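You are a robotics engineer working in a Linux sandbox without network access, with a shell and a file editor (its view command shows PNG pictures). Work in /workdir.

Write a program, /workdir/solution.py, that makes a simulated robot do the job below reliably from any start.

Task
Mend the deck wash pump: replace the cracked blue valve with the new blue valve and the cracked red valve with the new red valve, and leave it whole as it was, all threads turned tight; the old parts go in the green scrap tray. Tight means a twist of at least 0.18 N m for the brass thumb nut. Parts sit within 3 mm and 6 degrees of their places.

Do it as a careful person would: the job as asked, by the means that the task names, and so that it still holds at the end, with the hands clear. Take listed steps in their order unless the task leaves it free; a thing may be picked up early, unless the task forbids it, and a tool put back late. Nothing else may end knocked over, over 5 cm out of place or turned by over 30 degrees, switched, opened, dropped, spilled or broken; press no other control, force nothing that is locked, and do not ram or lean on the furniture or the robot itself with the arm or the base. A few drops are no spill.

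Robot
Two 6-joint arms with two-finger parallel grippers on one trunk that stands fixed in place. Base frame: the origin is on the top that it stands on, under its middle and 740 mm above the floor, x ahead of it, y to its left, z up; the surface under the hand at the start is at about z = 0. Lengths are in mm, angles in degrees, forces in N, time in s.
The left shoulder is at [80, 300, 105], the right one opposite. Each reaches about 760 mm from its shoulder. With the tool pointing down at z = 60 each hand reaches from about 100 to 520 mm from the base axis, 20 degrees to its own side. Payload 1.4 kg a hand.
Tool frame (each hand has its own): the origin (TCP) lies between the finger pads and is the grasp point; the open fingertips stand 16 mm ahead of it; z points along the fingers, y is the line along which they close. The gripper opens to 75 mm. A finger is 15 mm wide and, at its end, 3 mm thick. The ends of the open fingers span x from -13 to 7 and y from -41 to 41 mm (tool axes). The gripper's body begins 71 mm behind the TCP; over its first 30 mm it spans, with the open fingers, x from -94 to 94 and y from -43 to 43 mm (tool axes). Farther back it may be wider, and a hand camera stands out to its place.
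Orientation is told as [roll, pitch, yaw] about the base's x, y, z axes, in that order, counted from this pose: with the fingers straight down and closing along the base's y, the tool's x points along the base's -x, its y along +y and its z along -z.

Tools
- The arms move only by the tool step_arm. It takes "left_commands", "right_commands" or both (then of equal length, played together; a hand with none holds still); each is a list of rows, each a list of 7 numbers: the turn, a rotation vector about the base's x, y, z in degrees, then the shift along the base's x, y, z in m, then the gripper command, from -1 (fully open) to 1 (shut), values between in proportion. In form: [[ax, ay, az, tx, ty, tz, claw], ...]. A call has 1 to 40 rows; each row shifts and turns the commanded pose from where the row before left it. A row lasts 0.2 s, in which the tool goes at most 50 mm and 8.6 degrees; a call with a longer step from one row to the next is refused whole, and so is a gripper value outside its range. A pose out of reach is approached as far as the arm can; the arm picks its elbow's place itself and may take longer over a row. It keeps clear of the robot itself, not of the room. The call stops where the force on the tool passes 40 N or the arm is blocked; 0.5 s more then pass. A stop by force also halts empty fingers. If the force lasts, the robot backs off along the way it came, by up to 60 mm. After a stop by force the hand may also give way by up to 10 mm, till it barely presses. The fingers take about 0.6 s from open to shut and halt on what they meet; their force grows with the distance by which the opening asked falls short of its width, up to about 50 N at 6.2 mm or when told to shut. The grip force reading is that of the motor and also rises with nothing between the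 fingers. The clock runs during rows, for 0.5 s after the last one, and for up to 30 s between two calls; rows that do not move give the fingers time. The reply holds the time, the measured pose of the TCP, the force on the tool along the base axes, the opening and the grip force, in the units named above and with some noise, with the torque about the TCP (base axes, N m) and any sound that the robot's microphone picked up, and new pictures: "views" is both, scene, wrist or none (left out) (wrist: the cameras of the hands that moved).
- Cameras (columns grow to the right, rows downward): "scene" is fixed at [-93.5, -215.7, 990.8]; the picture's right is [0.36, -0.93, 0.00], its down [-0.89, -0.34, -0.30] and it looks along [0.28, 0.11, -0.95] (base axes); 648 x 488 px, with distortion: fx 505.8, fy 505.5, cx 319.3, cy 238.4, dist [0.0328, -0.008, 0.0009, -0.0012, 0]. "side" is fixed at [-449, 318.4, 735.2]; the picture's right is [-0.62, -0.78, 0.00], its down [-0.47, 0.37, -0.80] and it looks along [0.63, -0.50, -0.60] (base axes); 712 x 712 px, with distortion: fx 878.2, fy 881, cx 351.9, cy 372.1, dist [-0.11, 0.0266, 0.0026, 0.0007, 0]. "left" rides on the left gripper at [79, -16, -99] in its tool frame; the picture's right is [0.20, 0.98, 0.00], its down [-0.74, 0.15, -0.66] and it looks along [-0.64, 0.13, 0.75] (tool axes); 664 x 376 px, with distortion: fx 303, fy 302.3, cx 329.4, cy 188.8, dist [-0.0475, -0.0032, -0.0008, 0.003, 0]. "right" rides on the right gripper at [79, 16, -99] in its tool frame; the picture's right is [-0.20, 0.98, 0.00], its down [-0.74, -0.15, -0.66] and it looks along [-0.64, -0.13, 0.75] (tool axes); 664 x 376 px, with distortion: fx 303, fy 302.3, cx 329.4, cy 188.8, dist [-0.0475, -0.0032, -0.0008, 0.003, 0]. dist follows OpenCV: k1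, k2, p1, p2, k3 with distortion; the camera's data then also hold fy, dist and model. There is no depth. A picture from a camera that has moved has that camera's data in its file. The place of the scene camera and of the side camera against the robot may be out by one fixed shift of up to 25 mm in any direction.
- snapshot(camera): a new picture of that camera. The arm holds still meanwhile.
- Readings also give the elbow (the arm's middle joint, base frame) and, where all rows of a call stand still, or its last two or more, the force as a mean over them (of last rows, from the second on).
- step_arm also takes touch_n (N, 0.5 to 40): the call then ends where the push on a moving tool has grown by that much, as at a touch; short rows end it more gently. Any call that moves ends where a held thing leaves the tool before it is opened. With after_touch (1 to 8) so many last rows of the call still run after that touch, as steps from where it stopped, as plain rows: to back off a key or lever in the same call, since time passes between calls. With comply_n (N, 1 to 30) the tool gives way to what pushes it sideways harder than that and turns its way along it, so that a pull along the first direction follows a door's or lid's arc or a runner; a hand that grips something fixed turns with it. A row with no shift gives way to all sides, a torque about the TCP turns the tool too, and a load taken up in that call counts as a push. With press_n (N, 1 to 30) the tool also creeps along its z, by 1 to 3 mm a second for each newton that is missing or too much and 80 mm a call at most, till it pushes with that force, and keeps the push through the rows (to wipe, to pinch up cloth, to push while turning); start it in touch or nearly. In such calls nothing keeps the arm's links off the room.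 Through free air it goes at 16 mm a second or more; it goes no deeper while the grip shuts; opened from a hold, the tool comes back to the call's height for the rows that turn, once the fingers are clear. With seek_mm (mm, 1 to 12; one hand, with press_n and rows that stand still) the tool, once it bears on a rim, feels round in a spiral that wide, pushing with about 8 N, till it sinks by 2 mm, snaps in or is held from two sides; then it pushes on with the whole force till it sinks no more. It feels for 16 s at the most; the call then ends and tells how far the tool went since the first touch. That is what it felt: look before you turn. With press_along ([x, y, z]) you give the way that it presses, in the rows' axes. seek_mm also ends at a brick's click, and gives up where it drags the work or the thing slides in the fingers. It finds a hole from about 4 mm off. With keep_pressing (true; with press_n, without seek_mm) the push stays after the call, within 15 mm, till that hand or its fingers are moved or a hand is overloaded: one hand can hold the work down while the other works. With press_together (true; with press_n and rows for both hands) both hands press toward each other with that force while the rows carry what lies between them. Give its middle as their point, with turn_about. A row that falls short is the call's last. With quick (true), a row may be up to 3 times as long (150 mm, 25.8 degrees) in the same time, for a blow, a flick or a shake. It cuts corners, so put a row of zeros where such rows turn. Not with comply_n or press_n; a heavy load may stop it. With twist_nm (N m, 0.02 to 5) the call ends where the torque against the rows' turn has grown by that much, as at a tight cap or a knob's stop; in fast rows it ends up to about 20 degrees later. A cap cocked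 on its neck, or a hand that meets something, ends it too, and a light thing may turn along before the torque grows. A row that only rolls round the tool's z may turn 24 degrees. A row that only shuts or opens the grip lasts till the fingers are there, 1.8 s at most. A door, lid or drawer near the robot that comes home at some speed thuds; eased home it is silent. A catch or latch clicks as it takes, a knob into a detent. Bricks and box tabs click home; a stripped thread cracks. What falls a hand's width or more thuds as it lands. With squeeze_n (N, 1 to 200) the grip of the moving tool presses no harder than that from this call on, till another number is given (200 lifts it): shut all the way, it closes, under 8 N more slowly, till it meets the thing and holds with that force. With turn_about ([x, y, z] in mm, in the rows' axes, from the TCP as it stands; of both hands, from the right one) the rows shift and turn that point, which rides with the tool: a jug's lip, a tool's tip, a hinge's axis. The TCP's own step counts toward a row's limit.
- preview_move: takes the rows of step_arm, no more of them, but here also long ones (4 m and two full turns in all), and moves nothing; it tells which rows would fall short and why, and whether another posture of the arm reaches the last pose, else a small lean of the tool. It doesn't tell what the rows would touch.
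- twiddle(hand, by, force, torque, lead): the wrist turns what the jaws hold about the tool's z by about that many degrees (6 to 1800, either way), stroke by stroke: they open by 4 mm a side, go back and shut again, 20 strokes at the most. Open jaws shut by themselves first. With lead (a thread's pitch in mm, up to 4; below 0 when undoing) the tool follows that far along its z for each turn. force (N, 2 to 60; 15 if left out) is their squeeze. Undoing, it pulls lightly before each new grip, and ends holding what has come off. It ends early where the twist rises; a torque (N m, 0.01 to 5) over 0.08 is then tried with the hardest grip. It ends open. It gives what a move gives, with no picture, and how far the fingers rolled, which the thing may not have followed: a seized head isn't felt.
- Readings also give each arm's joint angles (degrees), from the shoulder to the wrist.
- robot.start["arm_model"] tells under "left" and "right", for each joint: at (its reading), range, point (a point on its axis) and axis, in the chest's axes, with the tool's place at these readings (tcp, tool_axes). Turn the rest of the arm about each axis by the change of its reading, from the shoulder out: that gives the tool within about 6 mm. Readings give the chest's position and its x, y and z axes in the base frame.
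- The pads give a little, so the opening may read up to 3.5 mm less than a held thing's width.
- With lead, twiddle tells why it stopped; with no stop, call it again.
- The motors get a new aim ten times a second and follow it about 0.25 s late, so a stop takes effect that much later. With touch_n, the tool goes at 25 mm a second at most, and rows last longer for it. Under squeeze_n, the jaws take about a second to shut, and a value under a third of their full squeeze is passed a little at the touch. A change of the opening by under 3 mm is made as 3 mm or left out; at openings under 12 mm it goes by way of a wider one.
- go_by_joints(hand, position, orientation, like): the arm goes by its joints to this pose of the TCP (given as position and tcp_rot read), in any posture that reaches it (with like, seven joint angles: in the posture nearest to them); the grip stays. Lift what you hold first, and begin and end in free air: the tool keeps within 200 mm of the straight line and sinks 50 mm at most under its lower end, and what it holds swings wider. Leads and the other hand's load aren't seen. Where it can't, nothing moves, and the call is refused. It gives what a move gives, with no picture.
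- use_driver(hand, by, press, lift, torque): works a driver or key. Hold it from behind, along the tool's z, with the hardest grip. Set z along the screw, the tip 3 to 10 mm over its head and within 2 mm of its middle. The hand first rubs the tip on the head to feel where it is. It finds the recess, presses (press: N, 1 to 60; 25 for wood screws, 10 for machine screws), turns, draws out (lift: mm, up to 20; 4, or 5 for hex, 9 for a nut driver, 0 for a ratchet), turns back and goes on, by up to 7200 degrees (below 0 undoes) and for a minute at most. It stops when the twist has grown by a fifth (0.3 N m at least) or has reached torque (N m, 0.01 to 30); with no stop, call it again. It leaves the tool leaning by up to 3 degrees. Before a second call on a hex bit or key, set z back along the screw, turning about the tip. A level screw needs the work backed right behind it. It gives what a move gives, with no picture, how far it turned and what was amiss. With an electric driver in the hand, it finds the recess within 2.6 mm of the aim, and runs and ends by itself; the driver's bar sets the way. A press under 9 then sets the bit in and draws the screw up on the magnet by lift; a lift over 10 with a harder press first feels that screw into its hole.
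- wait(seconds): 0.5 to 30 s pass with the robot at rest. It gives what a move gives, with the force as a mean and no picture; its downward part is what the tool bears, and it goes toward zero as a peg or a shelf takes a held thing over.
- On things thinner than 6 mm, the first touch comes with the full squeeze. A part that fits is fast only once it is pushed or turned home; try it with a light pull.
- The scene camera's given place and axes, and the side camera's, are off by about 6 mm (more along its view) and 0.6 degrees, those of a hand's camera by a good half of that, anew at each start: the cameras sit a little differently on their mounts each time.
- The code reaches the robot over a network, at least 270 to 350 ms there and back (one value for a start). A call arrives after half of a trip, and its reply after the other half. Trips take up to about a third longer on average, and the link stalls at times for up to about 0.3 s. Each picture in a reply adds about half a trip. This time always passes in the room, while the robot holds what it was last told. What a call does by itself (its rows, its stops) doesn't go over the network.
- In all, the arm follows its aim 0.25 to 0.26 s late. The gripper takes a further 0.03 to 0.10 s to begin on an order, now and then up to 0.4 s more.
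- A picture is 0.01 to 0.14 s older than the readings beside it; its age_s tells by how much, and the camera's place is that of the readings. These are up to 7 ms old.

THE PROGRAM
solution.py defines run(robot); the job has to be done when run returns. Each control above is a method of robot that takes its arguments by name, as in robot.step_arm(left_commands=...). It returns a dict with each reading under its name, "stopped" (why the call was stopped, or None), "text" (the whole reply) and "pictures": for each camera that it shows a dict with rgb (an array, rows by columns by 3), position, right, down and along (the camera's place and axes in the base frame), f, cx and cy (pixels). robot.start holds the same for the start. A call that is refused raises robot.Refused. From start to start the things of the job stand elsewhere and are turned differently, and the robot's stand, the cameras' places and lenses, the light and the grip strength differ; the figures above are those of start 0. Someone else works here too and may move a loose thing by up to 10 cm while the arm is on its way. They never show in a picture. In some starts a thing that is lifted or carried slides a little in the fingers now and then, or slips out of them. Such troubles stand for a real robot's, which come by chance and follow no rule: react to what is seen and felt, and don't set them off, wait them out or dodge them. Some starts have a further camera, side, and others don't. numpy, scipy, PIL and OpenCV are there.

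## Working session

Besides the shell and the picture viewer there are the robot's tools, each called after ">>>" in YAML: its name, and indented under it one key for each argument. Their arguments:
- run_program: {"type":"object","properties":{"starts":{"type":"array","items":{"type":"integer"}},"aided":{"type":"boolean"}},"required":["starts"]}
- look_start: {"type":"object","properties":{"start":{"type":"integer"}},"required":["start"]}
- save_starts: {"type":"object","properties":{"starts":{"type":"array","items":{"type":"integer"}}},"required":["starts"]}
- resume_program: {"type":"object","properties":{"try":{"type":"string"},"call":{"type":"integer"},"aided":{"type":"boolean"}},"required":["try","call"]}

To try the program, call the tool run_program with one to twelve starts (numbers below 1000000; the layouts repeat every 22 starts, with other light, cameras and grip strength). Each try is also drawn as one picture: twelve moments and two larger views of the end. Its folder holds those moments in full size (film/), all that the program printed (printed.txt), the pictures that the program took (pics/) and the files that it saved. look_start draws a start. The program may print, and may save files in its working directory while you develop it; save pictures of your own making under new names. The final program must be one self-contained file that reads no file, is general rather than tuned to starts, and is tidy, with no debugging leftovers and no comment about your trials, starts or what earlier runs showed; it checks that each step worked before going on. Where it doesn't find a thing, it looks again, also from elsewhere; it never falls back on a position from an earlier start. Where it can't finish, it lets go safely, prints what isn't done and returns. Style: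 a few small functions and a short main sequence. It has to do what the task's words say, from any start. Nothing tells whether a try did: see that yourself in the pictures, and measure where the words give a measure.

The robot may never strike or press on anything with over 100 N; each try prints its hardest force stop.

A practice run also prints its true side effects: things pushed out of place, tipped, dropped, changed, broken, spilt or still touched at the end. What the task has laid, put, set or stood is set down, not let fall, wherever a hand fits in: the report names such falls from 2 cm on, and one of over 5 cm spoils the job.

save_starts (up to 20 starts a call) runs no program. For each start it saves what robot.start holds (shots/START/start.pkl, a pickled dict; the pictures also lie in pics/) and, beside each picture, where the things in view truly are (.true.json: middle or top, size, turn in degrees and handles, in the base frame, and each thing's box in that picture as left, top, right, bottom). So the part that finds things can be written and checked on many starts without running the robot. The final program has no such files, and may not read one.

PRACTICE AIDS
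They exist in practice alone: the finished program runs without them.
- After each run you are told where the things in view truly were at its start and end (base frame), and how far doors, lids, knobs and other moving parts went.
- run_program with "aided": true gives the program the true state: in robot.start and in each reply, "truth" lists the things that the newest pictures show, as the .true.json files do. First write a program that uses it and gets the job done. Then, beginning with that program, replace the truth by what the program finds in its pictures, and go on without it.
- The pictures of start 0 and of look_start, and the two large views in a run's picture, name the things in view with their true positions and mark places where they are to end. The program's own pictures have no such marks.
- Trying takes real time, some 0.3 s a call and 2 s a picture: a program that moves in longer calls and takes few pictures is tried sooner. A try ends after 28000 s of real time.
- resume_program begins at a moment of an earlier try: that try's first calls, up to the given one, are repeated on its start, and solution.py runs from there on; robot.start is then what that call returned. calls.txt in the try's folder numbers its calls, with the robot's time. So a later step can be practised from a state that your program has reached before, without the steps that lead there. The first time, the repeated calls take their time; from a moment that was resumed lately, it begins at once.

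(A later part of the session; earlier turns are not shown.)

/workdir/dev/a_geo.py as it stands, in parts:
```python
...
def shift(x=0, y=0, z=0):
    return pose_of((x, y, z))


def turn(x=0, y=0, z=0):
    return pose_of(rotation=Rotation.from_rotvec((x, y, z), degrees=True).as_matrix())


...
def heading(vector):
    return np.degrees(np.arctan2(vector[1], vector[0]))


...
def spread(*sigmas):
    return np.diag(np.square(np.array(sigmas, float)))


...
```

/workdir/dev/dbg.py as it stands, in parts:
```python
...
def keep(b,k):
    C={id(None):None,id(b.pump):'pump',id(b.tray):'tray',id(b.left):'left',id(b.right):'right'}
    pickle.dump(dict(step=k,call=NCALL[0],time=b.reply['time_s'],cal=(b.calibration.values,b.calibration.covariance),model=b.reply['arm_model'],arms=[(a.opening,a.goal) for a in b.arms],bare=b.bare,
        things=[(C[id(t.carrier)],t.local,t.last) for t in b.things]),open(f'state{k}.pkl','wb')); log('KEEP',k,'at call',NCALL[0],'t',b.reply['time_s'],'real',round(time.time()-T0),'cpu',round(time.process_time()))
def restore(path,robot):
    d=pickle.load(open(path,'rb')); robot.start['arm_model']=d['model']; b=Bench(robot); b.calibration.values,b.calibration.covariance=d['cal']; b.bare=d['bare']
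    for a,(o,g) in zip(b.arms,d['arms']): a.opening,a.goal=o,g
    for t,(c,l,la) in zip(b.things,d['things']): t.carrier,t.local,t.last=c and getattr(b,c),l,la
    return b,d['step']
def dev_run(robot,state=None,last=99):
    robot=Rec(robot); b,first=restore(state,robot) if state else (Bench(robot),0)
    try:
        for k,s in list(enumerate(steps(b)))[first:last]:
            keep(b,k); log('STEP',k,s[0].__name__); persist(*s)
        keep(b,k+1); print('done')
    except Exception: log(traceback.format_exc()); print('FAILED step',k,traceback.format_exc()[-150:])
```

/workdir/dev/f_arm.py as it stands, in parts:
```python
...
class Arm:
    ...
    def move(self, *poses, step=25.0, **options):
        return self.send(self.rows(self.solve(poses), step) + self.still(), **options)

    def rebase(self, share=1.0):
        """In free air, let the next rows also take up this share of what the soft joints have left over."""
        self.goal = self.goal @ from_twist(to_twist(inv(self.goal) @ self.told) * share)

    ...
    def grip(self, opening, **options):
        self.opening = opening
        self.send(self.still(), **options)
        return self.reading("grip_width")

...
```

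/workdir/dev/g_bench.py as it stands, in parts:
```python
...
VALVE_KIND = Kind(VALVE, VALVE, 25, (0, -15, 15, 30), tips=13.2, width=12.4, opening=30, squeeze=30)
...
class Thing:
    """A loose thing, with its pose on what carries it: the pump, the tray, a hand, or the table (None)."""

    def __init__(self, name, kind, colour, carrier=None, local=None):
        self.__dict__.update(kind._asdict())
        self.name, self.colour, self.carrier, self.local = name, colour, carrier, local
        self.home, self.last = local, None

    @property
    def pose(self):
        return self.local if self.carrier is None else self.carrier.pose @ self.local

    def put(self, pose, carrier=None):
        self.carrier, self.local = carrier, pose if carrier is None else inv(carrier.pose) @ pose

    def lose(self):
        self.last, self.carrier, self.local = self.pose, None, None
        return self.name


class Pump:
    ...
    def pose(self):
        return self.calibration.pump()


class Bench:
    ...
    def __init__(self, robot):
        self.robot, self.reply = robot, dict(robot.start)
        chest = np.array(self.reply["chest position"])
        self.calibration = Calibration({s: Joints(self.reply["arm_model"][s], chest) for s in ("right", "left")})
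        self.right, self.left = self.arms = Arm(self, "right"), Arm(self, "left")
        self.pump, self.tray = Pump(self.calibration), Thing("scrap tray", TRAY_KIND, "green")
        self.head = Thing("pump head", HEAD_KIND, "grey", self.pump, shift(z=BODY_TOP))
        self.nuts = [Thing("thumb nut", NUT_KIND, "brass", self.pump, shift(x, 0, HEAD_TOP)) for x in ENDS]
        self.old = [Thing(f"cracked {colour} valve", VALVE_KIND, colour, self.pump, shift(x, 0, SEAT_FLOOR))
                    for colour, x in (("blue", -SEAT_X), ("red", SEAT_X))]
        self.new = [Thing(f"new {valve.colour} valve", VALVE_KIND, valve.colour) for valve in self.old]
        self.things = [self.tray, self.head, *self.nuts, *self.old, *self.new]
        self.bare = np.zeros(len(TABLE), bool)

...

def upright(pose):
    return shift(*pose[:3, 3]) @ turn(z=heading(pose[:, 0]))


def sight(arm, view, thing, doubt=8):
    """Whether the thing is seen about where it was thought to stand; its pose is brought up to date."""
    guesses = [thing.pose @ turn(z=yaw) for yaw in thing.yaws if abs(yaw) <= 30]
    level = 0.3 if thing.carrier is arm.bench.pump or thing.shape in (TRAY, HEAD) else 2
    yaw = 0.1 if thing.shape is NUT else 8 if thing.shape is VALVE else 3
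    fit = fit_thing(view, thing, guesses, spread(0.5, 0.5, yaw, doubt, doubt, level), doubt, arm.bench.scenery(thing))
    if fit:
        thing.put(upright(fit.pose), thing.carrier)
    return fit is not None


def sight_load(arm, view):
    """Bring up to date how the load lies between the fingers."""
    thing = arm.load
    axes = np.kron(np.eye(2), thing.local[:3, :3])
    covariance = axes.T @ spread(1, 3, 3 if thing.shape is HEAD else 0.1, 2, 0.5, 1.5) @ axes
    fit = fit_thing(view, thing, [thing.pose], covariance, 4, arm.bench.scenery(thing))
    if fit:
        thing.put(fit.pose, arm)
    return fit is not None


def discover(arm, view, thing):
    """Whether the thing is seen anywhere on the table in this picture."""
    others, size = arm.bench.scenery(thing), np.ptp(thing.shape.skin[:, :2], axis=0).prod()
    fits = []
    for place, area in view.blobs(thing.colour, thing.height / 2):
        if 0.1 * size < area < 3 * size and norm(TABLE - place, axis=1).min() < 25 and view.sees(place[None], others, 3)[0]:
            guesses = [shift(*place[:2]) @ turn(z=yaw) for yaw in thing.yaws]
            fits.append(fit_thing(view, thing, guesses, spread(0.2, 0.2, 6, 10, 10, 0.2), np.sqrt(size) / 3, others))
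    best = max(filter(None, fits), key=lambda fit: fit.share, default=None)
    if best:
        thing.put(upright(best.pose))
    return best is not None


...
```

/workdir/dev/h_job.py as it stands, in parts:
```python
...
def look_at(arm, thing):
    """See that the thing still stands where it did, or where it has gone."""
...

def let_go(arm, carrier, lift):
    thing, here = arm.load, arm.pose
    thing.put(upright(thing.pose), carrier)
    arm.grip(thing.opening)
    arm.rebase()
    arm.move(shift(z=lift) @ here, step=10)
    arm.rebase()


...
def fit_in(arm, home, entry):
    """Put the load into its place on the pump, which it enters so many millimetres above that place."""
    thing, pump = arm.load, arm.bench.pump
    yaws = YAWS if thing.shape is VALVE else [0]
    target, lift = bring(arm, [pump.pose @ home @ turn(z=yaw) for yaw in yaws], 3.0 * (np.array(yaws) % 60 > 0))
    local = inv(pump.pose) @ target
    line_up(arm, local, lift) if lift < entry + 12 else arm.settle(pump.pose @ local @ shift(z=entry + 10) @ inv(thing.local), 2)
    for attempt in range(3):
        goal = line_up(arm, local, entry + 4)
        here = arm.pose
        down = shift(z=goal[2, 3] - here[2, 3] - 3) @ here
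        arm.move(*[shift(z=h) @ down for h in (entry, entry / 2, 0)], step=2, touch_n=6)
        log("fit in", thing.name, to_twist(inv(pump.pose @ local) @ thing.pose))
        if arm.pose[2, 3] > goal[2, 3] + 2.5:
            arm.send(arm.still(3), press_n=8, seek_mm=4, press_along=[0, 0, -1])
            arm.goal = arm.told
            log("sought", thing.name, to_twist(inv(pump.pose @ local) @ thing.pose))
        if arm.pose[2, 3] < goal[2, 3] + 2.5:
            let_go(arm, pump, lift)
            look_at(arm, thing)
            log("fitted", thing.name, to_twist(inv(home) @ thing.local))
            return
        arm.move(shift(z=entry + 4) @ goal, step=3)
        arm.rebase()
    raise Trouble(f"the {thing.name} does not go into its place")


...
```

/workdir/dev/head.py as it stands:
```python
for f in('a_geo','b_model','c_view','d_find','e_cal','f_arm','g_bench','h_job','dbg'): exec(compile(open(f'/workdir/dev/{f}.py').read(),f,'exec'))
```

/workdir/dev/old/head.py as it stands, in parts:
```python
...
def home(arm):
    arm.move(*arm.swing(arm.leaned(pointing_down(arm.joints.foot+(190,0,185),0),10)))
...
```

```bash
cd /workdir; cut -c1-215 runs/016_start0/out.txt | head -135
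```

```text
KEEP 8 at call 0 t 388.3 real 499 cpu 1
STEP 8 mount
  #2 step r 17  t394.5 p[4.3, -120.1, 166.2] F[0.4, -0.4, -0.6] Mz 0.03 w29.7 
  #3 step r 6  t396.6 p[3.9, -121.4, 107.3] F[-0.3, 1.6, -0.1] Mz 0.01 w29.7 
[d001 #4] new blue valve 0.56 46 col 1.00 d [ 0.03 -0.3  -2.9   1.32  2.65  0.35] true [1.0, -126.0, 13.0] y-89 t0 err [ 8.4 10.9 -0.2]
  #5 step r 6  t399.5 p[3.9, -116.5, 52.5] F[-0.4, -0.2, 0.9] Mz -0.02 w29.7 
[d002 #6] new blue valve 0.45 45 col 1.00 d [ 0.11 -0.29 -3.32  0.13 -0.68 -0.23] true [1.0, -126.0, 13.0] y-89 t0 err [ 8.9 10.4 -0.4]
  #7 step r 2  t401.5 p[3.9, -117.6, 48.3] F[-0.3, 1.0, 0.8] Mz 0.0 w29.7 
  #8 step r 6 {'touch_n': 8} t403.6 p[3.4, -118.0, 32.3] F[0.3, -0.3, 0.9] Mz -0.02 w29.7 
  #9 step r 1 {'squeeze_n': 30} t405.3 p[2.8, -117.9, 32.9] F[-0.1, 0.3, 5.3] Mz -0.04 w12.6 
[d003 #10] new blue valve 0.56 39 col 0.97 d [-0.22 -5.32 -0.06  0.93 -0.98  1.69] true [2.0, -126.0, 13.0] y-91 t2 err [8.2 9.6 1.3]
  #11 step r 15  t409.9 p[3.5, -119.0, 164.7] F[1.1, -0.2, -0.4] Mz 0.02 w12.6 
[d004 #12] new blue valve 0.45 30 col 0.94 d [ 0.14  6.55  0.05 -0.97  0.49  0.99] true [0.0, -125.0, 145.0] y-91 t2 err [10.6  9.1  2. ]
  #14 step r 15  t415.1 p[210.8, -29.5, 199.2] F[-1.4, -0.2, -1.6] Mz 0.01 w12.6 
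  #15 step r 6  t417.1 p[211.3, -26.4, 142.0] F[0.9, 1.6, 0.4] Mz -0.03 w12.6 
[d005 #16] pump right 0.47 112 [ 0.17 -0.03 -0.12  0.51 -0.23  0.14]
[d006 #16] new blue valve 0.45 30 col 0.93 d [ 0.09  1.54  0.03 -0.25  0.12 -0.13] true [206.0, -30.0, 123.0] y-50 t3 err [12.3 -0.9 -1.3]
line up new blue valve [-0.04  1.39  0.47 -0.41  0.63  5.05]
  #17 step r 2  t419.2 p[212.5, -27.0, 135.9] F[0.4, 1.9, 1.2] Mz 0.0 w12.6 
  #18 step r 2  t420.5 p[212.1, -26.7, 136.0] F[0.9, 1.8, 0.3] Mz 0.0 w12.6 
  #19 step r 2  t421.7 p[212.1, -26.7, 136.0] F[-0.6, 1.2, -0.1] Mz 0.03 w12.6 
[d007 #20] pump right 0.54 131 [ 0.21 -0.01 -0.06 -0.17 -0.53  0.32]
[d008 #20] new blue valve 0.43 28 col 0.94 d [ 0.06  0.62  0.02  0.15  0.08 -0.11] true [207.0, -31.0, 117.0] y-50 t4 err [12.6  0.3 -1.5]
line up new blue valve [ 0.03  0.86  0.13  0.68 -0.58 -1.2 ]
  #21 step r 2  t423.8 p[211.6, -27.0, 138.2] F[0.8, 1.6, 1.0] Mz -0.03 w12.6 
  #22 step r 2  t425.1 p[211.3, -26.9, 137.9] F[0.3, 0.7, 0.6] Mz -0.05 w12.6 
  #23 step r 2  t426.4 p[210.3, -27.2, 137.5] F[-0.2, 1.1, 0.8] Mz 0.01 w12.6 
[d009 #24] pump right 0.51 122 [ 0.11 -0.04 -0.09 -0.24 -0.85 -0.09]
[d010 #24] new blue valve 0.42 28 col 0.89 d [ 0.07  0.29  0.02 -0.05  0.06 -0.47] true [206.0, -31.0, 119.0] y-51 t5 err [12.2  0.2 -2.4]
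line up new blue valve [ 0.21  0.13 -0.01  0.24  0.52  0.19]
  #25 step r 2  t428.4 p[209.9, -27.5, 137.1] F[0.2, 1.2, 1.3] Mz -0.01 w12.6 
  #26 step r 2  t429.6 p[210.1, -27.5, 137.1] F[-0.1, -0.5, -0.6] Mz 0.01 w12.6 
  #27 step r 2  t430.9 p[210.8, -28.0, 137.6] F[0.5, 1.3, 0.9] Mz -0.04 w12.6 
[d011 #28] pump right 0.50 123 [ 0.   -0.01 -0.1  -0.02  0.41  0.19]
[d012 #28] new blue valve 0.40 27 col 0.90 d [ 0.06  0.06  0.02  0.16  0.   -0.33] true [206.0, -32.0, 118.0] y-51 t5 err [12.7  0.6 -1.7]
line up new blue valve [ 0.04  0.08 -0.04 -0.21  0.52 -0.28]
  #29 step r 2  t432.9 p[210.9, -27.9, 137.7] F[0.7, -0.8, 0.2] Mz 0.01 w12.6 
[d013 #30] pump right 0.50 121 [ 0.03 -0.02 -0.1   0.07  0.35  0.1 ]
[d014 #30] new blue valve 0.41 27 col 0.89 d [ 0.1   0.11  0.03  0.12 -0.04 -0.09] true [206.0, -32.0, 118.0] y-51 t5 err [12.9  0.9 -1.7]
line up new blue valve [ 0.11  0.18  0.02 -0.01  0.5  -0.27]
  #31 step r 11 {'touch_n': 6} t436.7 p[211.8, -25.7, 122.5] F[0.9, 1.4, 3.8] Mz 0.0 w12.6 
fit in new blue valve [ 0.02 -0.49 -0.08  2.45  0.1  -1.46]
  #32 step r 1  t438.0 p[211.4, -25.7, 122.2] F[0.4, 0.5, 1.0] Mz 0.03 w29.7 
  #33 step r 9  t440.7 p[213.0, -28.0, 196.2] F[-0.5, -1.1, -1.2] Mz 0.0 w29.7 
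[d015 #34] pump right 0.53 86 [-0.02 -0.14 -0.12  0.34  0.86 -0.64]
[d016 #34] new blue valve 0.40 13 col 0.50 d [ 0.02  0.   -2.13  0.53 -0.92  0.01] true [208.0, -28.0, 103.0] y-50 t0 err [13.  -0.8 -1.9]
fitted new blue valve [  0.     0.   177.79  -2.98   0.82  -1.45]
KEEP 9 at call 34 t 440.7 real 573 cpu 5
STEP 9 scrap
  #36 step r 3  t444.4 p[197.9, -71.0, 197.4] F[0.3, 0.0, -0.5] Mz 0.02 w29.7 
  #37 step r 2  t445.7 p[198.5, -71.1, 198.9] F[-0.3, 0.0, 0.0] Mz 0.01 w29.7 
[d017 #38] pump right 0.54 133 [ 0.11  0.01  0.11  0.48  1.27 -0.39]
[d018 #38] cracked red valve 0.52 34 col 0.97 d [ 0.14 -0.03 -3.34  0.97  1.08 -0.01] true [194.0, -73.0, 103.0] y-107 t0 err [11.2 -2.9 -0.5]
  #39 step r 6  t448.6 p[199.8, -72.4, 142.7] F[1.1, 1.8, 1.4] Mz 0.0 w29.7 
  #40 step r 2  t449.9 p[200.6, -71.3, 143.2] F[0.0, -0.1, 0.0] Mz -0.04 w29.7 
[d019 #41] pump right 0.55 181 [ 0.09  0.18 -0.04 -0.6   0.14  0.76]
[d020 #41] cracked red valve 0.44 34 col 0.99 d [ 0.12  0.04  1.8   0.13 -0.72  0.  ] true [194.0, -73.0, 103.0] y-107 t0 err [10.4 -3.  -0.5]
  #42 step r 2  t452.1 p[200.0, -71.0, 139.9] F[-0.1, 1.3, 0.4] Mz -0.01 w29.7 
  #43 step r 6 {'touch_n': 8} t454.2 p[200.2, -71.2, 124.1] F[0.0, 0.2, 0.5] Mz -0.07 w29.7 
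  #44 step r 1 {'squeeze_n': 30} t456.1 p[199.0, -71.1, 123.6] F[0.0, 1.5, 0.7] Mz -0.01 w12.9 
[d021 #45] cracked red valve 0.32 13 col 0.96 d [ 0.22  0.85 -0.05 -0.24  0.31  0.64] true [195.0, -73.0, 103.0] y-107 t1 err [ 9.  -2.8  0.1]
  #46 step r 9  t459.6 p[198.6, -70.2, 199.4] F[-0.6, -1.2, -0.9] Mz -0.01 w12.9 
[d022 #47] cracked red valve 0.36 24 col 0.97 d [-0.01 -2.38  0.02 -1.09 -0.38 -0.11] true [194.0, -71.0, 178.0] y-107 t1 err [10.4 -1.3  0.9]
  #49 step r 13  t464.4 p[258.6, -266.0, 140.4] F[0.5, 0.0, 0.5] Mz -0.02 w12.9 
[d023 #50] cracked red valve 0.39 25 col 0.93 d [-0.03 -1.71  0.02 -0.12 -0.01 -0.24] true [254.0, -264.0, 123.0] y-73 t1 err [-0.  -5.2 -2.1]
  #51 step r 10  t467.9 p[256.1, -267.0, 44.2] F[0.1, -1.0, -0.5] Mz -0.02 w12.9 
  #52 step r 2  t469.2 p[257.1, -267.2, 43.4] F[-0.1, 0.4, 0.1] Mz 0.04 w12.9 
  #53 step r 10 {'touch_n': 5} t471.9 p[258.1, -266.2, 34.7] F[0.5, -0.5, 1.2] Mz 0.02 w12.6 stopped in row 9 (right hand): TOUCH
set down cracked red valve [-0.12  0.14 -0.83]
  #54 step r 1  t473.1 p[257.9, -265.5, 34.5] F[-0.9, -0.5, -0.1] Mz 0.01 w29.7 
  #55 step r 12  t476.4 p[257.5, -265.2, 139.2] F[-0.8, -1.3, -0.1] Mz -0.01 w29.7 
[d024 #56] cracked red valve 0.53 36 col 0.98 d [-0.03  0.17  0.06  2.14 -0.36 -2.34] true [254.0, -265.0, 17.0] y-72 t0 err [-1.6 -5.8 -3.7]
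KEEP 10 at call 56 t 476.4 real 617 cpu 8
STEP 10 mount
  #58 step r 19  t483.3 p[67.2, -70.2, 171.7] F[-1.0, 1.4, 1.0] Mz 0.03 w29.7 
  #59 step r 7  t485.6 p[67.1, -69.6, 107.5] F[-1.1, 0.7, 0.3] Mz 0.01 w29.7 
  #60 step r 2  t486.9 p[67.8, -68.3, 107.9] F[-0.7, -0.5, -0.4] Mz 0.0 w29.7 
[d025 #61] new red valve 0.49 43 col 0.72 d [ 0.11 -0.14 -0.96 -0.75  0.61  1.13] true [63.0, -74.0, 13.0] y-58 t0 err [10.7  7.5  0.6]
  #62 step r 6  t489.7 p[65.4, -67.3, 54.4] F[-0.4, 1.8, 1.0] Mz -0.01 w29.7 
[d026 #63] new red valve 0.40 42 col 0.75 d [-0.12 -0.12 -1.07 -1.22  0.39  0.62] true [63.0, -74.0, 13.0] y-58 t0 err [9.5 7.9 1.3]
  #64 step r 2  t491.8 p[65.7, -66.6, 51.6] F[0.0, -0.1, 0.9] Mz -0.01 w29.7 
  #65 step r 5 {'touch_n': 8} t493.7 p[65.5, -66.0, 35.7] F[-0.5, 0.4, 0.9] Mz -0.01 w29.7 
  #66 step r 1 {'squeeze_n': 30} t495.3 p[65.9, -66.0, 34.8] F[0.4, 1.5, 1.1] Mz 0.01 w12.9 
[d027 #67] new red valve 0.49 36 col 0.96 d [-3.4   2.22  0.1   0.36  0.22 -0.24] true [63.0, -74.0, 13.0] y-58 t0 err [10.9  8.6  1. ]
  #68 step r 15  t499.9 p[65.0, -64.4, 169.8] F[0.5, 0.3, -0.9] Mz 0.02 w12.9 
[d028 #69] new red valve 0.55 40 col 0.90 d [-0.31  0.28  0.05  0.26  0.19 -0.16] true [60.0, -70.0, 147.0] y-58 t0 err [13.3  8.1  1.7]
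  #71 step r 10  t504.0 p[196.6, -76.6, 259.4] F[-1.4, 0.3, -1.0] Mz -0.05 w12.9 
  #72 step r 11  t507.1 p[197.7, -75.0, 141.9] F[0.4, 1.5, 1.2] Mz -0.01 w12.9 
  #73 step r 2  t508.4 p[197.3, -74.2, 143.1] F[0.0, -0.6, 0.8] Mz 0.01 w12.9 
[d029 #74] pump right 0.54 152 [-0.06  0.15 -0.23 -0.17 -0.5  -0.16]
[d030 #74] new red valve 0.48 33 col 0.94 d [-0.49  0.27 -0.01 -0.25  0.   -0.67] true [192.0, -77.0, 123.0] y-46 t5 err [11.7  2.2 -1.7]
line up new red valve [-0.69  0.43  0.7  -0.74 -0.4   4.85]
  #75 step r 2  t510.4 p[198.0, -73.8, 138.3] F[1.1, 0.7, 0.8] Mz -0.01 w12.9 
  #76 step r 2  t511.7 p[198.0, -73.9, 138.2] F[0.4, 0.5, 1.2] Mz -0.01 w12.9 
[d031 #77] pump right 0.56 164 [-0.03  0.13 -0.22 -0.04 -0.24 -0.12]
[d032 #77] new red valve 0.50 33 col 0.82 d [-0.26  0.24  0.04  0.29  0.13  0.2 ] true [193.0, -76.0, 118.0] y-47 t6 err [12.   2.  -1.3]
line up new red valve [-0.13  0.12  0.54  0.45  0.19  0.24]
  #78 step r 11 {'touch_n': 6} t515.9 p[198.8, -71.0, 123.4] F[0.0, 0.4, 1.8] Mz 0.02 w12.9 stopped in row 11 (right hand): TOUCH
fit in new red valve [ 0.8  -0.27  0.5   1.82  3.24 -0.6 ]
  #79 step r 1  t517.2 p[198.8, -71.0, 123.4] F[-0.7, -0.1, 0.5] Mz -0.02 w29.7 
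  #80 step r 15  t521.1 p[198.3, -72.1, 257.0] F[0.4, -0.7, -1.3] Mz -0.01 w29.7 
[d033 #81] pump right 0.58 43 [-0.09 -0.07 -0.13 -0.04  0.86 -0.4 ]
[d034 #81] new red valve 0.00 0 col 0.00 d [ 0.  0. -0.  0.  0.  0.] true [194.0, -73.0, 103.0] y-46 t0 err [11.8  2.1 -1.1]
TROUBLE the new red valve is not where it was
  #82 step r 1  t524.1 p[198.2, -72.5, 257.5] F[0.6, 0.4, 0.2] Mz 0.02 w75.0 
  #85 step r 9  t528.3 p[26.1, -115.5, 199.8] F[0.7, 0.7, 0.1] Mz 0.01 w75.0 
[d035 #86] bare [0.11 0.26]
  #88 step r 8  t531.8 p[-112.4, -165.9, 206.0] F[0.1, -0.1, -0.9] Mz 0.01 w75.0 
[d036 #89] bare [0.1  0.24]
  #91 step r 16  t537.0 p[203.2, -179.8, 197.5] F[-0.3, 0.2, -0.5] Mz -0.01 w75.0 
[d037 #92] bare [0.09 0.24]
  #94 step r 7  t540.2 p[245.4, -298.7, 199.2] F[-0.4, -0.7, -0.9] Mz -0.02 w75.0 
[d038 #95] bare [0.09 0.23]
  #97 step r 34  t549.0 p[269.6, -229.5, 205.5] F[-0.3, -0.4, -0.4] Mz -0.05 w75.0 
[d039 #98] bare [0.1  0.24]
  #100 step r 29  t556.7 p[16.0, -85.6, 207.0] F[0.6, 0.9, 1.1] Mz -0.01 w75.0 
[d040 #101] bare [0.11 0.26]
  #103 step r 22  t563.0 p[202.5, -418.5, 198.9] F[0.3, 0.1, 0.3] Mz 0.04 w75.0 
[d041 #104] bare [0.06 0.16]
  #106 step r 10  t566.9 p[264.4, -219.4, 206.5] F[0.5, -1.1, 0.8] Mz 0.02 w75.0 
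[d042 #107] bare [0.11 0.26]
  #109 step r 40  t576.8 p[-51.3, -160.7, 196.6] F[-0.6, 0.6, 1.1] Mz -0.03 w75.0 
  #110 step r 5  t578.7 p[-81.1, -179.0, 197.7] F[0.0, -0.4, 0.7] Mz -0.02 w75.0 
[d043 #111] bare [0.13 0.1 ]
  #113 step r 40  t588.6 p[223.3, -260.0, 195.6] F[1.1, 0.5, 1.2] Mz -0.01 w75.0 
  #114 step r 31  t595.7 p[93.5, -484.1, 199.0] F[-0.6, 0.4, -0.8] Mz 0.02 w75.0 
[d044 #115] bare [0.06 0.18]
  #117 step r 40  t605.7 p[193.0, -193.1, 195.3] F[0.1, 0.8, -0.4] Mz -0.06 w75.0 
  #118 step r 21  t610.9 p[28.4, -116.1, 198.4] F[-0.1, -1.2, -0.8] Mz 0.0 w75.0 
[d045 #119] bare [0.11 0.23]
  #121 step r 21  t616.9 p[201.2, -421.4, 197.4] F[0.1, 1.0, 0.6] Mz -0.01 w75.0 
[d046 #122] bare [0.08 0.24]
TROUBLE the new red valve is nowhere to be seen
  #123 step r 1  t618.9 p[201.2, -421.4, 197.4] F[0.1, -1.0, -0.1] Mz -0.02 w75.0 
  #126 step r 20  t625.2 p[26.6, -116.2, 197.6] F[-1.0, 0.6, 0.9] Mz -0.01 w75.0 
```

```bash
cd /workdir; python3 - <<'E'
import sys; sys.path.insert(0,'dev'); from sub import sub
sub('dev/g_bench.py',
("""    def lose(self):
""","""    def stand(self, pose, carrier=None):
        \"\"\"Let it stand upright about at this pose, at the level that it has on the carrier.\"\"\"
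        level = 0 if carrier is None else TRAY_FLOOR if carrier.bulk is TRAY_WALLS else self.home[2, 3]
        self.put(shift(*pose[:2, 3], level) @ turn(z=heading(pose[:, 0])), carrier)

    def lose(self):
"""),
("""def upright(pose):
    return shift(*pose[:3, 3]) @ turn(z=heading(pose[:, 0]))


""",""),
("""    level = 0.3 if thing.carrier is arm.bench.pump or thing.shape in (TRAY, HEAD) else 2
""",""),
("doubt, doubt, level)","doubt, doubt, 0.2)"),
("thing.put(upright(fit.pose), thing.carrier)","thing.stand(fit.pose, thing.carrier)"),
("thing.put(upright(best.pose))","thing.stand(best.pose)"),
("""    axes = np.kron(np.eye(2), thing.local[:3, :3])
    covariance = axes.T @ spread(1, 3, 3 if thing.shape is HEAD else 0.1, 2, 0.5, 1.5) @ axes
""","""    if thing.shape is HEAD:
        covariance = spread(2, 2, 3, 2, 2, 2)
    else:
        ray = (inv(thing.pose) @ view.camera)[:3, 3]
        covariance = spread(0.03, 0.03, 0.03, 2, 2, 2)
        covariance[3:, 3:] -= 3.999 * np.outer(ray, ray) / (ray @ ray)
"""),
("""        self.new = [Thing(f"new {valve.colour} valve", VALVE_KIND, valve.colour) for valve in self.old]
""","""        self.new = [Thing(f"new {valve.colour} valve", VALVE_KIND, valve.colour, home=valve.home) for valve in self.old]
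"""),
("""carrier=None, local=None):
        self.__dict__.update(kind._asdict())
        self.name, self.colour, self.carrier, self.local = name, colour, carrier, local
        self.home, self.last = local, None
""","""carrier=None, home=None):
        self.__dict__.update(kind._asdict())
        self.name, self.colour, self.carrier, self.home = name, colour, carrier, home
        self.local, self.last = home if carrier else None, None
"""))
sub('dev/h_job.py',
("""    thing.put(upright(thing.pose), carrier)
    arm.grip(thing.opening)
    arm.rebase()
    arm.move(shift(z=lift) @ here, step=10)
    arm.rebase()
""","""    thing.stand(thing.pose, carrier)
    arm.grip(thing.opening)
    arm.rebase()
    arm.move(shift(z=min(lift, 24)) @ here, step=8)
    try:
        look_at(arm, thing)
    finally:
        arm.move(shift(z=lift) @ here)
        arm.rebase()
"""),
("""    let_go(arm, carrier, lift)
    look_at(arm, thing)
""","""    let_go(arm, carrier, lift)
"""),
("""            let_go(arm, pump, lift)
            look_at(arm, thing)
""","""            let_go(arm, pump, lift)
"""),
("if arm.pose[2, 3] > goal[2, 3] + 2.5:","if arm.pose[2, 3] > goal[2, 3] + 4:"),
("if arm.pose[2, 3] < goal[2, 3] + 2.5:","if arm.pose[2, 3] < goal[2, 3] + 4:"),
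)
sub('dev/dbg.py',("for t,(c,l,la) in zip(b.things,d['things'])","b.reply={**d.get('reply',{}),**b.reply}\n    for t,(c,l,la) in zip(b.things,d['things'])"),
("robot.start['arm_model']=d['model'];","robot.start={**d.get('reply',{}),**robot.start,'arm_model':d['model']};"),
("dict(step=k,","dict(step=k,reply={a:v for a,v in b.reply.items() if a!='pictures'},"))
E
cat > solution.py <<'E'
exec(open('/workdir/dev/head.py').read())
def run(robot):
    dev_run(robot)
E
timeout 200 python3 dev/t_smoke.py 0
```

```text
0 [ 310.   -170.03] [280.02 190.03] [309.94 310.01] 652.8 16s
```

>>> run_program:
  starts: [1,3,5,7,9,10]
  aided: true

```text
start 1: the program ran to its end; ended at 473 s after 240 calls; force stops 0; side effects: valve blue is still touched; picture: runs/017_start1/film.png
truly, at the start (base frame, mm): deck wash pump middle [164.0, -21.0, 65.0], turned -89.0 degrees; new blue valve middle [55.0, -108.0, 13.0], turned -88.0 degrees; new red valve middle [166.0, -163.0, 13.0], turned -82.0 degrees; black pump head middle [166.0, -21.0, 120.0], turned -89.0 degrees; brass thumb nut middle [165.0, 37.0, 130.0], turned -89.0 degrees; brass thumb nut middle [168.0, -79.0, 130.0], turned -89.0 degrees; green scrap tray top [203.0, -257.0, 4.0], turned 86.0 degrees; green scrap tray middle [203.0, -257.0, 13.0], turned -94.0 degrees; brown plug middle [342.0, -523.0, 7.0], turned 0.0 degrees; purple plug middle [256.0, -523.0, 7.0], turned 0.0 degrees; orange plug middle [299.0, -547.0, 7.0], turned 0.0 degrees; pump leaflet middle [497.0, -9.0, 133.0], turned -94.0 degrees; grey plug middle [213.0, -547.0, 7.0], turned 0.0 degrees
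truly, at the end (base frame, mm): deck wash pump middle [164.0, -20.0, 65.0], turned -91.0 degrees; new blue valve middle [166.0, -2.0, 125.0], turned -28.0 degrees; new red valve middle [166.0, -163.0, 13.0], turned -82.0 degrees; black pump head middle [296.0, 285.0, 20.0], turned -1.0 degrees; brass thumb nut middle [265.0, 167.0, 8.0], turned 175.0 degrees; brass thumb nut middle [253.0, -153.0, 8.0], turned 103.0 degrees; cracked blue valve middle [207.0, -238.0, 17.0], turned -93.0 degrees; cracked red valve middle [167.0, -44.0, 103.0], turned -91.0 degrees; green scrap tray top [203.0, -257.0, 4.0], turned 86.0 degrees; green scrap tray middle [203.0, -257.0, 13.0], turned -94.0 degrees; pump leaflet middle [497.0, -9.0, 133.0], turned -94.0 degrees
FAILED step 8 ount
  File "h_job", line 125, in fit_in
  File "h_job", line 108, in line_up
<run_path>.Trouble: the new blue valve and the pump cannot both be seen

start 3: the program ran to its end; ended at 636 s after 301 calls; force stops 1, the hardest at 46 N; side effects: none; picture: runs/017_start3/film.png
truly, at the start (base frame, mm): deck wash pump middle [145.0, -24.0, 65.0], turned -103.0 degrees; new blue valve middle [30.0, -169.0, 13.0], turned -84.0 degrees; new red valve middle [125.0, -158.0, 13.0], turned -57.0 degrees; black pump head middle [148.0, -24.0, 120.0], turned -103.0 degrees; brass thumb nut middle [160.0, 32.0, 130.0], turned -103.0 degrees; brass thumb nut middle [135.0, -81.0, 130.0], turned -103.0 degrees; green scrap tray top [233.0, -264.0, 4.0], turned 107.0 degrees; green scrap tray middle [233.0, -264.0, 13.0], turned -73.0 degrees; pump leaflet middle [475.0, -155.0, 133.0], turned -86.0 degrees; brown plug middle [342.0, -523.0, 7.0], turned 0.0 degrees; purple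 plug middle [256.0, -523.0, 7.0], turned 0.0 degrees; orange plug middle [299.0, -547.0, 7.0], turned 0.0 degrees; grey plug middle [213.0, -547.0, 7.0], turned 0.0 degrees
truly, at the end (base frame, mm): deck wash pump middle [145.0, -24.0, 65.0], turned -103.0 degrees; new blue valve middle [30.0, -169.0, 13.0], turned -84.0 degrees; new red valve middle [125.0, -158.0, 13.0], turned -57.0 degrees; black pump head middle [291.0, 293.0, 20.0], turned 2.0 degrees; brass thumb nut middle [265.0, 174.0, 8.0], turned 163.0 degrees; brass thumb nut middle [246.0, -122.0, 8.0], turned 101.0 degrees; cracked blue valve middle [317.0, -295.0, 10.0], turned -106.0 degrees; cracked red valve middle [142.0, -47.0, 103.0], turned -103.0 degrees; green scrap tray top [233.0, -264.0, 4.0], turned 107.0 degrees; pump leaflet middle [475.0, -155.0, 133.0], turned -86.0 degrees; green scrap tray middle [233.0, -264.0, 13.0], turned -73.0 degrees; brown plug middle [342.0, -523.0, 7.0], turned 0.0 degrees; purple plug middle [256.0, -523.0, 7.0], turned 0.0 degrees; orange plug middle [299.0, -547.0, 7.0], turned 0.0 degrees; grey plug middle [213.0, -547.0, 7.0], turned 0.0 degrees
FAILED step 7 e 291, in scrap
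  File "h_job", line 26, in pick
  File "g_bench", line 219, in find
<run_path>.Trouble: the cracked blue valve is nowhere to be seen

start 5: the program ran to its end; ended at 454 s after 234 calls; force stops 0; side effects: valve blue is still touched; picture: runs/017_start5/film.png
truly, at the start (base frame, mm): deck wash pump middle [159.0, 18.0, 65.0], turned -108.0 degrees; new blue valve middle [51.0, -96.0, 13.0], turned -57.0 degrees; new red valve middle [100.0, -109.0, 13.0], turned -71.0 degrees; black pump head middle [161.0, 17.0, 120.0], turned -108.0 degrees; brass thumb nut middle [179.0, 72.0, 130.0], turned -108.0 degrees; brass thumb nut middle [143.0, -38.0, 130.0], turned -108.0 degrees; green scrap tray top [227.0, -192.0, 4.0], turned 86.0 degrees; green scrap tray middle [227.0, -192.0, 13.0], turned -94.0 degrees; brown plug middle [342.0, -523.0, 7.0], turned 0.0 degrees; pump leaflet middle [446.0, 58.0, 133.0], turned -87.0 degrees; purple plug middle [256.0, -523.0, 7.0], turned 0.0 degrees; orange plug middle [299.0, -547.0, 7.0], turned 0.0 degrees; grey plug middle [213.0, -547.0, 7.0], turned 0.0 degrees
truly, at the end (base frame, mm): deck wash pump middle [159.0, 18.0, 65.0], turned -108.0 degrees; new blue valve middle [167.0, 37.0, 117.0], turned -106.0 degrees; new red valve middle [100.0, -109.0, 13.0], turned -71.0 degrees; black pump head middle [281.0, 324.0, 20.0], turned -14.0 degrees; brass thumb nut middle [253.0, 173.0, 8.0], turned 154.0 degrees; brass thumb nut middle [256.0, -87.0, 8.0], turned 90.0 degrees; cracked blue valve middle [229.0, -170.0, 17.0], turned -89.0 degrees; cracked red valve middle [155.0, -5.0, 103.0], turned -108.0 degrees; green scrap tray top [227.0, -192.0, 4.0], turned 86.0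 degrees; green scrap tray middle [227.0, -192.0, 13.0], turned -94.0 degrees; pump leaflet middle [446.0, 58.0, 133.0], turned -87.0 degrees
FAILED step 8 ount
  File "h_job", line 125, in fit_in
  File "h_job", line 108, in line_up
<run_path>.Trouble: the new blue valve and the pump cannot both be seen

start 7: the program ran to its end; ended at 602 s after 304 calls; force stops 0; side effects: valve red is still touched; picture: runs/017_start7/film.png
truly, at the start (base frame, mm): deck wash pump middle [159.0, -32.0, 65.0], turned -96.0 degrees; new blue valve middle [10.0, -167.0, 13.0], turned -105.0 degrees; new red valve middle [95.0, -164.0, 13.0], turned -67.0 degrees; black pump head middle [162.0, -32.0, 120.0], turned -96.0 degrees; brass thumb nut middle [168.0, 26.0, 130.0], turned -96.0 degrees; brass thumb nut middle [156.0, -90.0, 130.0], turned -96.0 degrees; green scrap tray top [217.0, -227.0, 4.0], turned 70.0 degrees; green scrap tray middle [217.0, -227.0, 13.0], turned -110.0 degrees; brown plug middle [342.0, -523.0, 7.0], turned 0.0 degrees; purple plug middle [256.0, -523.0, 7.0], turned 0.0 degrees; orange plug middle [299.0, -547.0, 7.0], turned 0.0 degrees; pump leaflet middle [445.0, -44.0, 133.0], turned -87.0 degrees; grey plug middle [213.0, -547.0, 7.0], turned 0.0 degrees
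truly, at the end (base frame, mm): deck wash pump middle [158.0, -32.0, 65.0], turned -97.0 degrees; new blue valve middle [164.0, -10.0, 103.0], turned -38.0 degrees; new red valve middle [157.0, -57.0, 127.0], turned -163.0 degrees; black pump head middle [324.0, 259.0, 20.0], turned -15.0 degrees; brass thumb nut middle [286.0, 209.0, 8.0], turned 177.0 degrees; brass thumb nut middle [270.0, -125.0, 8.0], turned 113.0 degrees; cracked red valve middle [219.0, -202.0, 17.0], turned -104.0 degrees; green scrap tray top [217.0, -227.0, 4.0], turned 70.0 degrees; green scrap tray middle [217.0, -227.0, 13.0], turned -110.0 degrees; pump leaflet middle [445.0, -44.0, 133.0], turned -87.0 degrees
FAILED step 10 mount
  File "h_job", line 125, in fit_in
  File "h_job", line 108, in line_up
<run_path>.Trouble: the new red valve and the pump cannot both be seen

start 9: the program ran to its end; ended at 667 s after 304 calls; force stops 0; side effects: none; picture: runs/017_start9/film.png
truly, at the start (base frame, mm): deck wash pump middle [162.0, -13.0, 65.0], turned -93.0 degrees; new blue valve middle [6.0, -154.0, 13.0], turned -103.0 degrees; new red valve middle [118.0, -123.0, 13.0], turned -70.0 degrees; black pump head middle [165.0, -13.0, 120.0], turned -93.0 degrees; brass thumb nut middle [167.0, 45.0, 130.0], turned -93.0 degrees; brass thumb nut middle [162.0, -71.0, 130.0], turned -93.0 degrees; green scrap tray top [217.0, -203.0, 4.0], turned 108.0 degrees; green scrap tray middle [217.0, -203.0, 13.0], turned -72.0 degrees; brown plug middle [292.0, -523.0, 7.0], turned 0.0 degrees; pump leaflet middle [455.0, 53.0, 133.0], turned -95.0 degrees; orange plug middle [249.0, -547.0, 7.0], turned 0.0 degrees; purple plug middle [206.0, -523.0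, 7.0], turned 0.0 degrees; grey plug middle [163.0, -547.0, 7.0], turned 0.0 degrees
truly, at the end (base frame, mm): deck wash pump middle [162.0, -13.0, 65.0], turned -93.0 degrees; new blue valve middle [6.0, -154.0, 13.0], turned -103.0 degrees; new red valve middle [118.0, -123.0, 13.0], turned -70.0 degrees; black pump head middle [164.0, -13.0, 120.0], turned -93.0 degrees; brass thumb nut middle [266.0, 131.0, 8.0], turned 173.0 degrees; brass thumb nut middle [309.0, -199.0, 8.0], turned 90.0 degrees; green scrap tray top [217.0, -203.0, 4.0], turned 108.0 degrees; green scrap tray middle [217.0, -203.0, 13.0], turned -72.0 degrees; pump leaflet middle [460.0, 54.0, 133.0], turned -94.0 degrees
FAILED step 7 e 291, in scrap
  File "h_job", line 26, in pick
  File "g_bench", line 219, in find
<run_path>.Trouble: the cracked blue valve is nowhere to be seen

start 10: the program ran to its end; ended at 451 s after 228 calls; force stops 0; side effects: valve blue is still touched; picture: runs/017_start10/film.png
truly, at the start (base frame, mm): deck wash pump middle [176.0, 17.0, 65.0], turned -123.0 degrees; new blue valve middle [-5.0, -163.0, 13.0], turned -90.0 degrees; new red valve middle [69.0, -124.0, 13.0], turned -57.0 degrees; black pump head middle [178.0, 15.0, 120.0], turned -123.0 degrees; brass thumb nut middle [210.0, 64.0, 130.0], turned -123.0 degrees; brass thumb nut middle [146.0, -33.0, 130.0], turned -123.0 degrees; green scrap tray top [254.0, -235.0, 4.0], turned 93.0 degrees; green scrap tray middle [254.0, -235.0, 13.0], turned -87.0 degrees; pump leaflet middle [454.0, -143.0, 133.0], turned -100.0 degrees; brown plug middle [342.0, -523.0, 7.0], turned 0.0 degrees; purple plug middle [256.0, -523.0, 7.0], turned 0.0 degrees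; orange plug middle [299.0, -547.0, 7.0], turned 0.0 degrees; grey plug middle [213.0, -547.0, 7.0], turned 0.0 degrees
truly, at the end (base frame, mm): deck wash pump middle [176.0, 17.0, 65.0], turned -123.0 degrees; new blue valve middle [190.0, 31.0, 123.0], turned 160.0 degrees; new red valve middle [69.0, -124.0, 13.0], turned -57.0 degrees; black pump head middle [293.0, 277.0, 20.0], turned -27.0 degrees; brass thumb nut middle [254.0, 163.0, 8.0], turned 127.0 degrees; brass thumb nut middle [246.0, -126.0, 8.0], turned 75.0 degrees; cracked blue valve middle [250.0, -225.0, 17.0], turned 167.0 degrees; cracked red valve middle [166.0, -4.0, 103.0], turned -123.0 degrees; green scrap tray top [254.0, -235.0, 4.0], turned 93.0 degrees; green scrap tray middle [254.0, -235.0, 13.0], turned -87.0 degrees; pump leaflet middle [454.0, -143.0, 133.0], turned -100.0 degrees
FAILED step 8 ount
  File "h_job", line 125, in fit_in
  File "h_job", line 108, in line_up
<run_path>.Trouble: the new blue valve and the pump cannot both be seen
```

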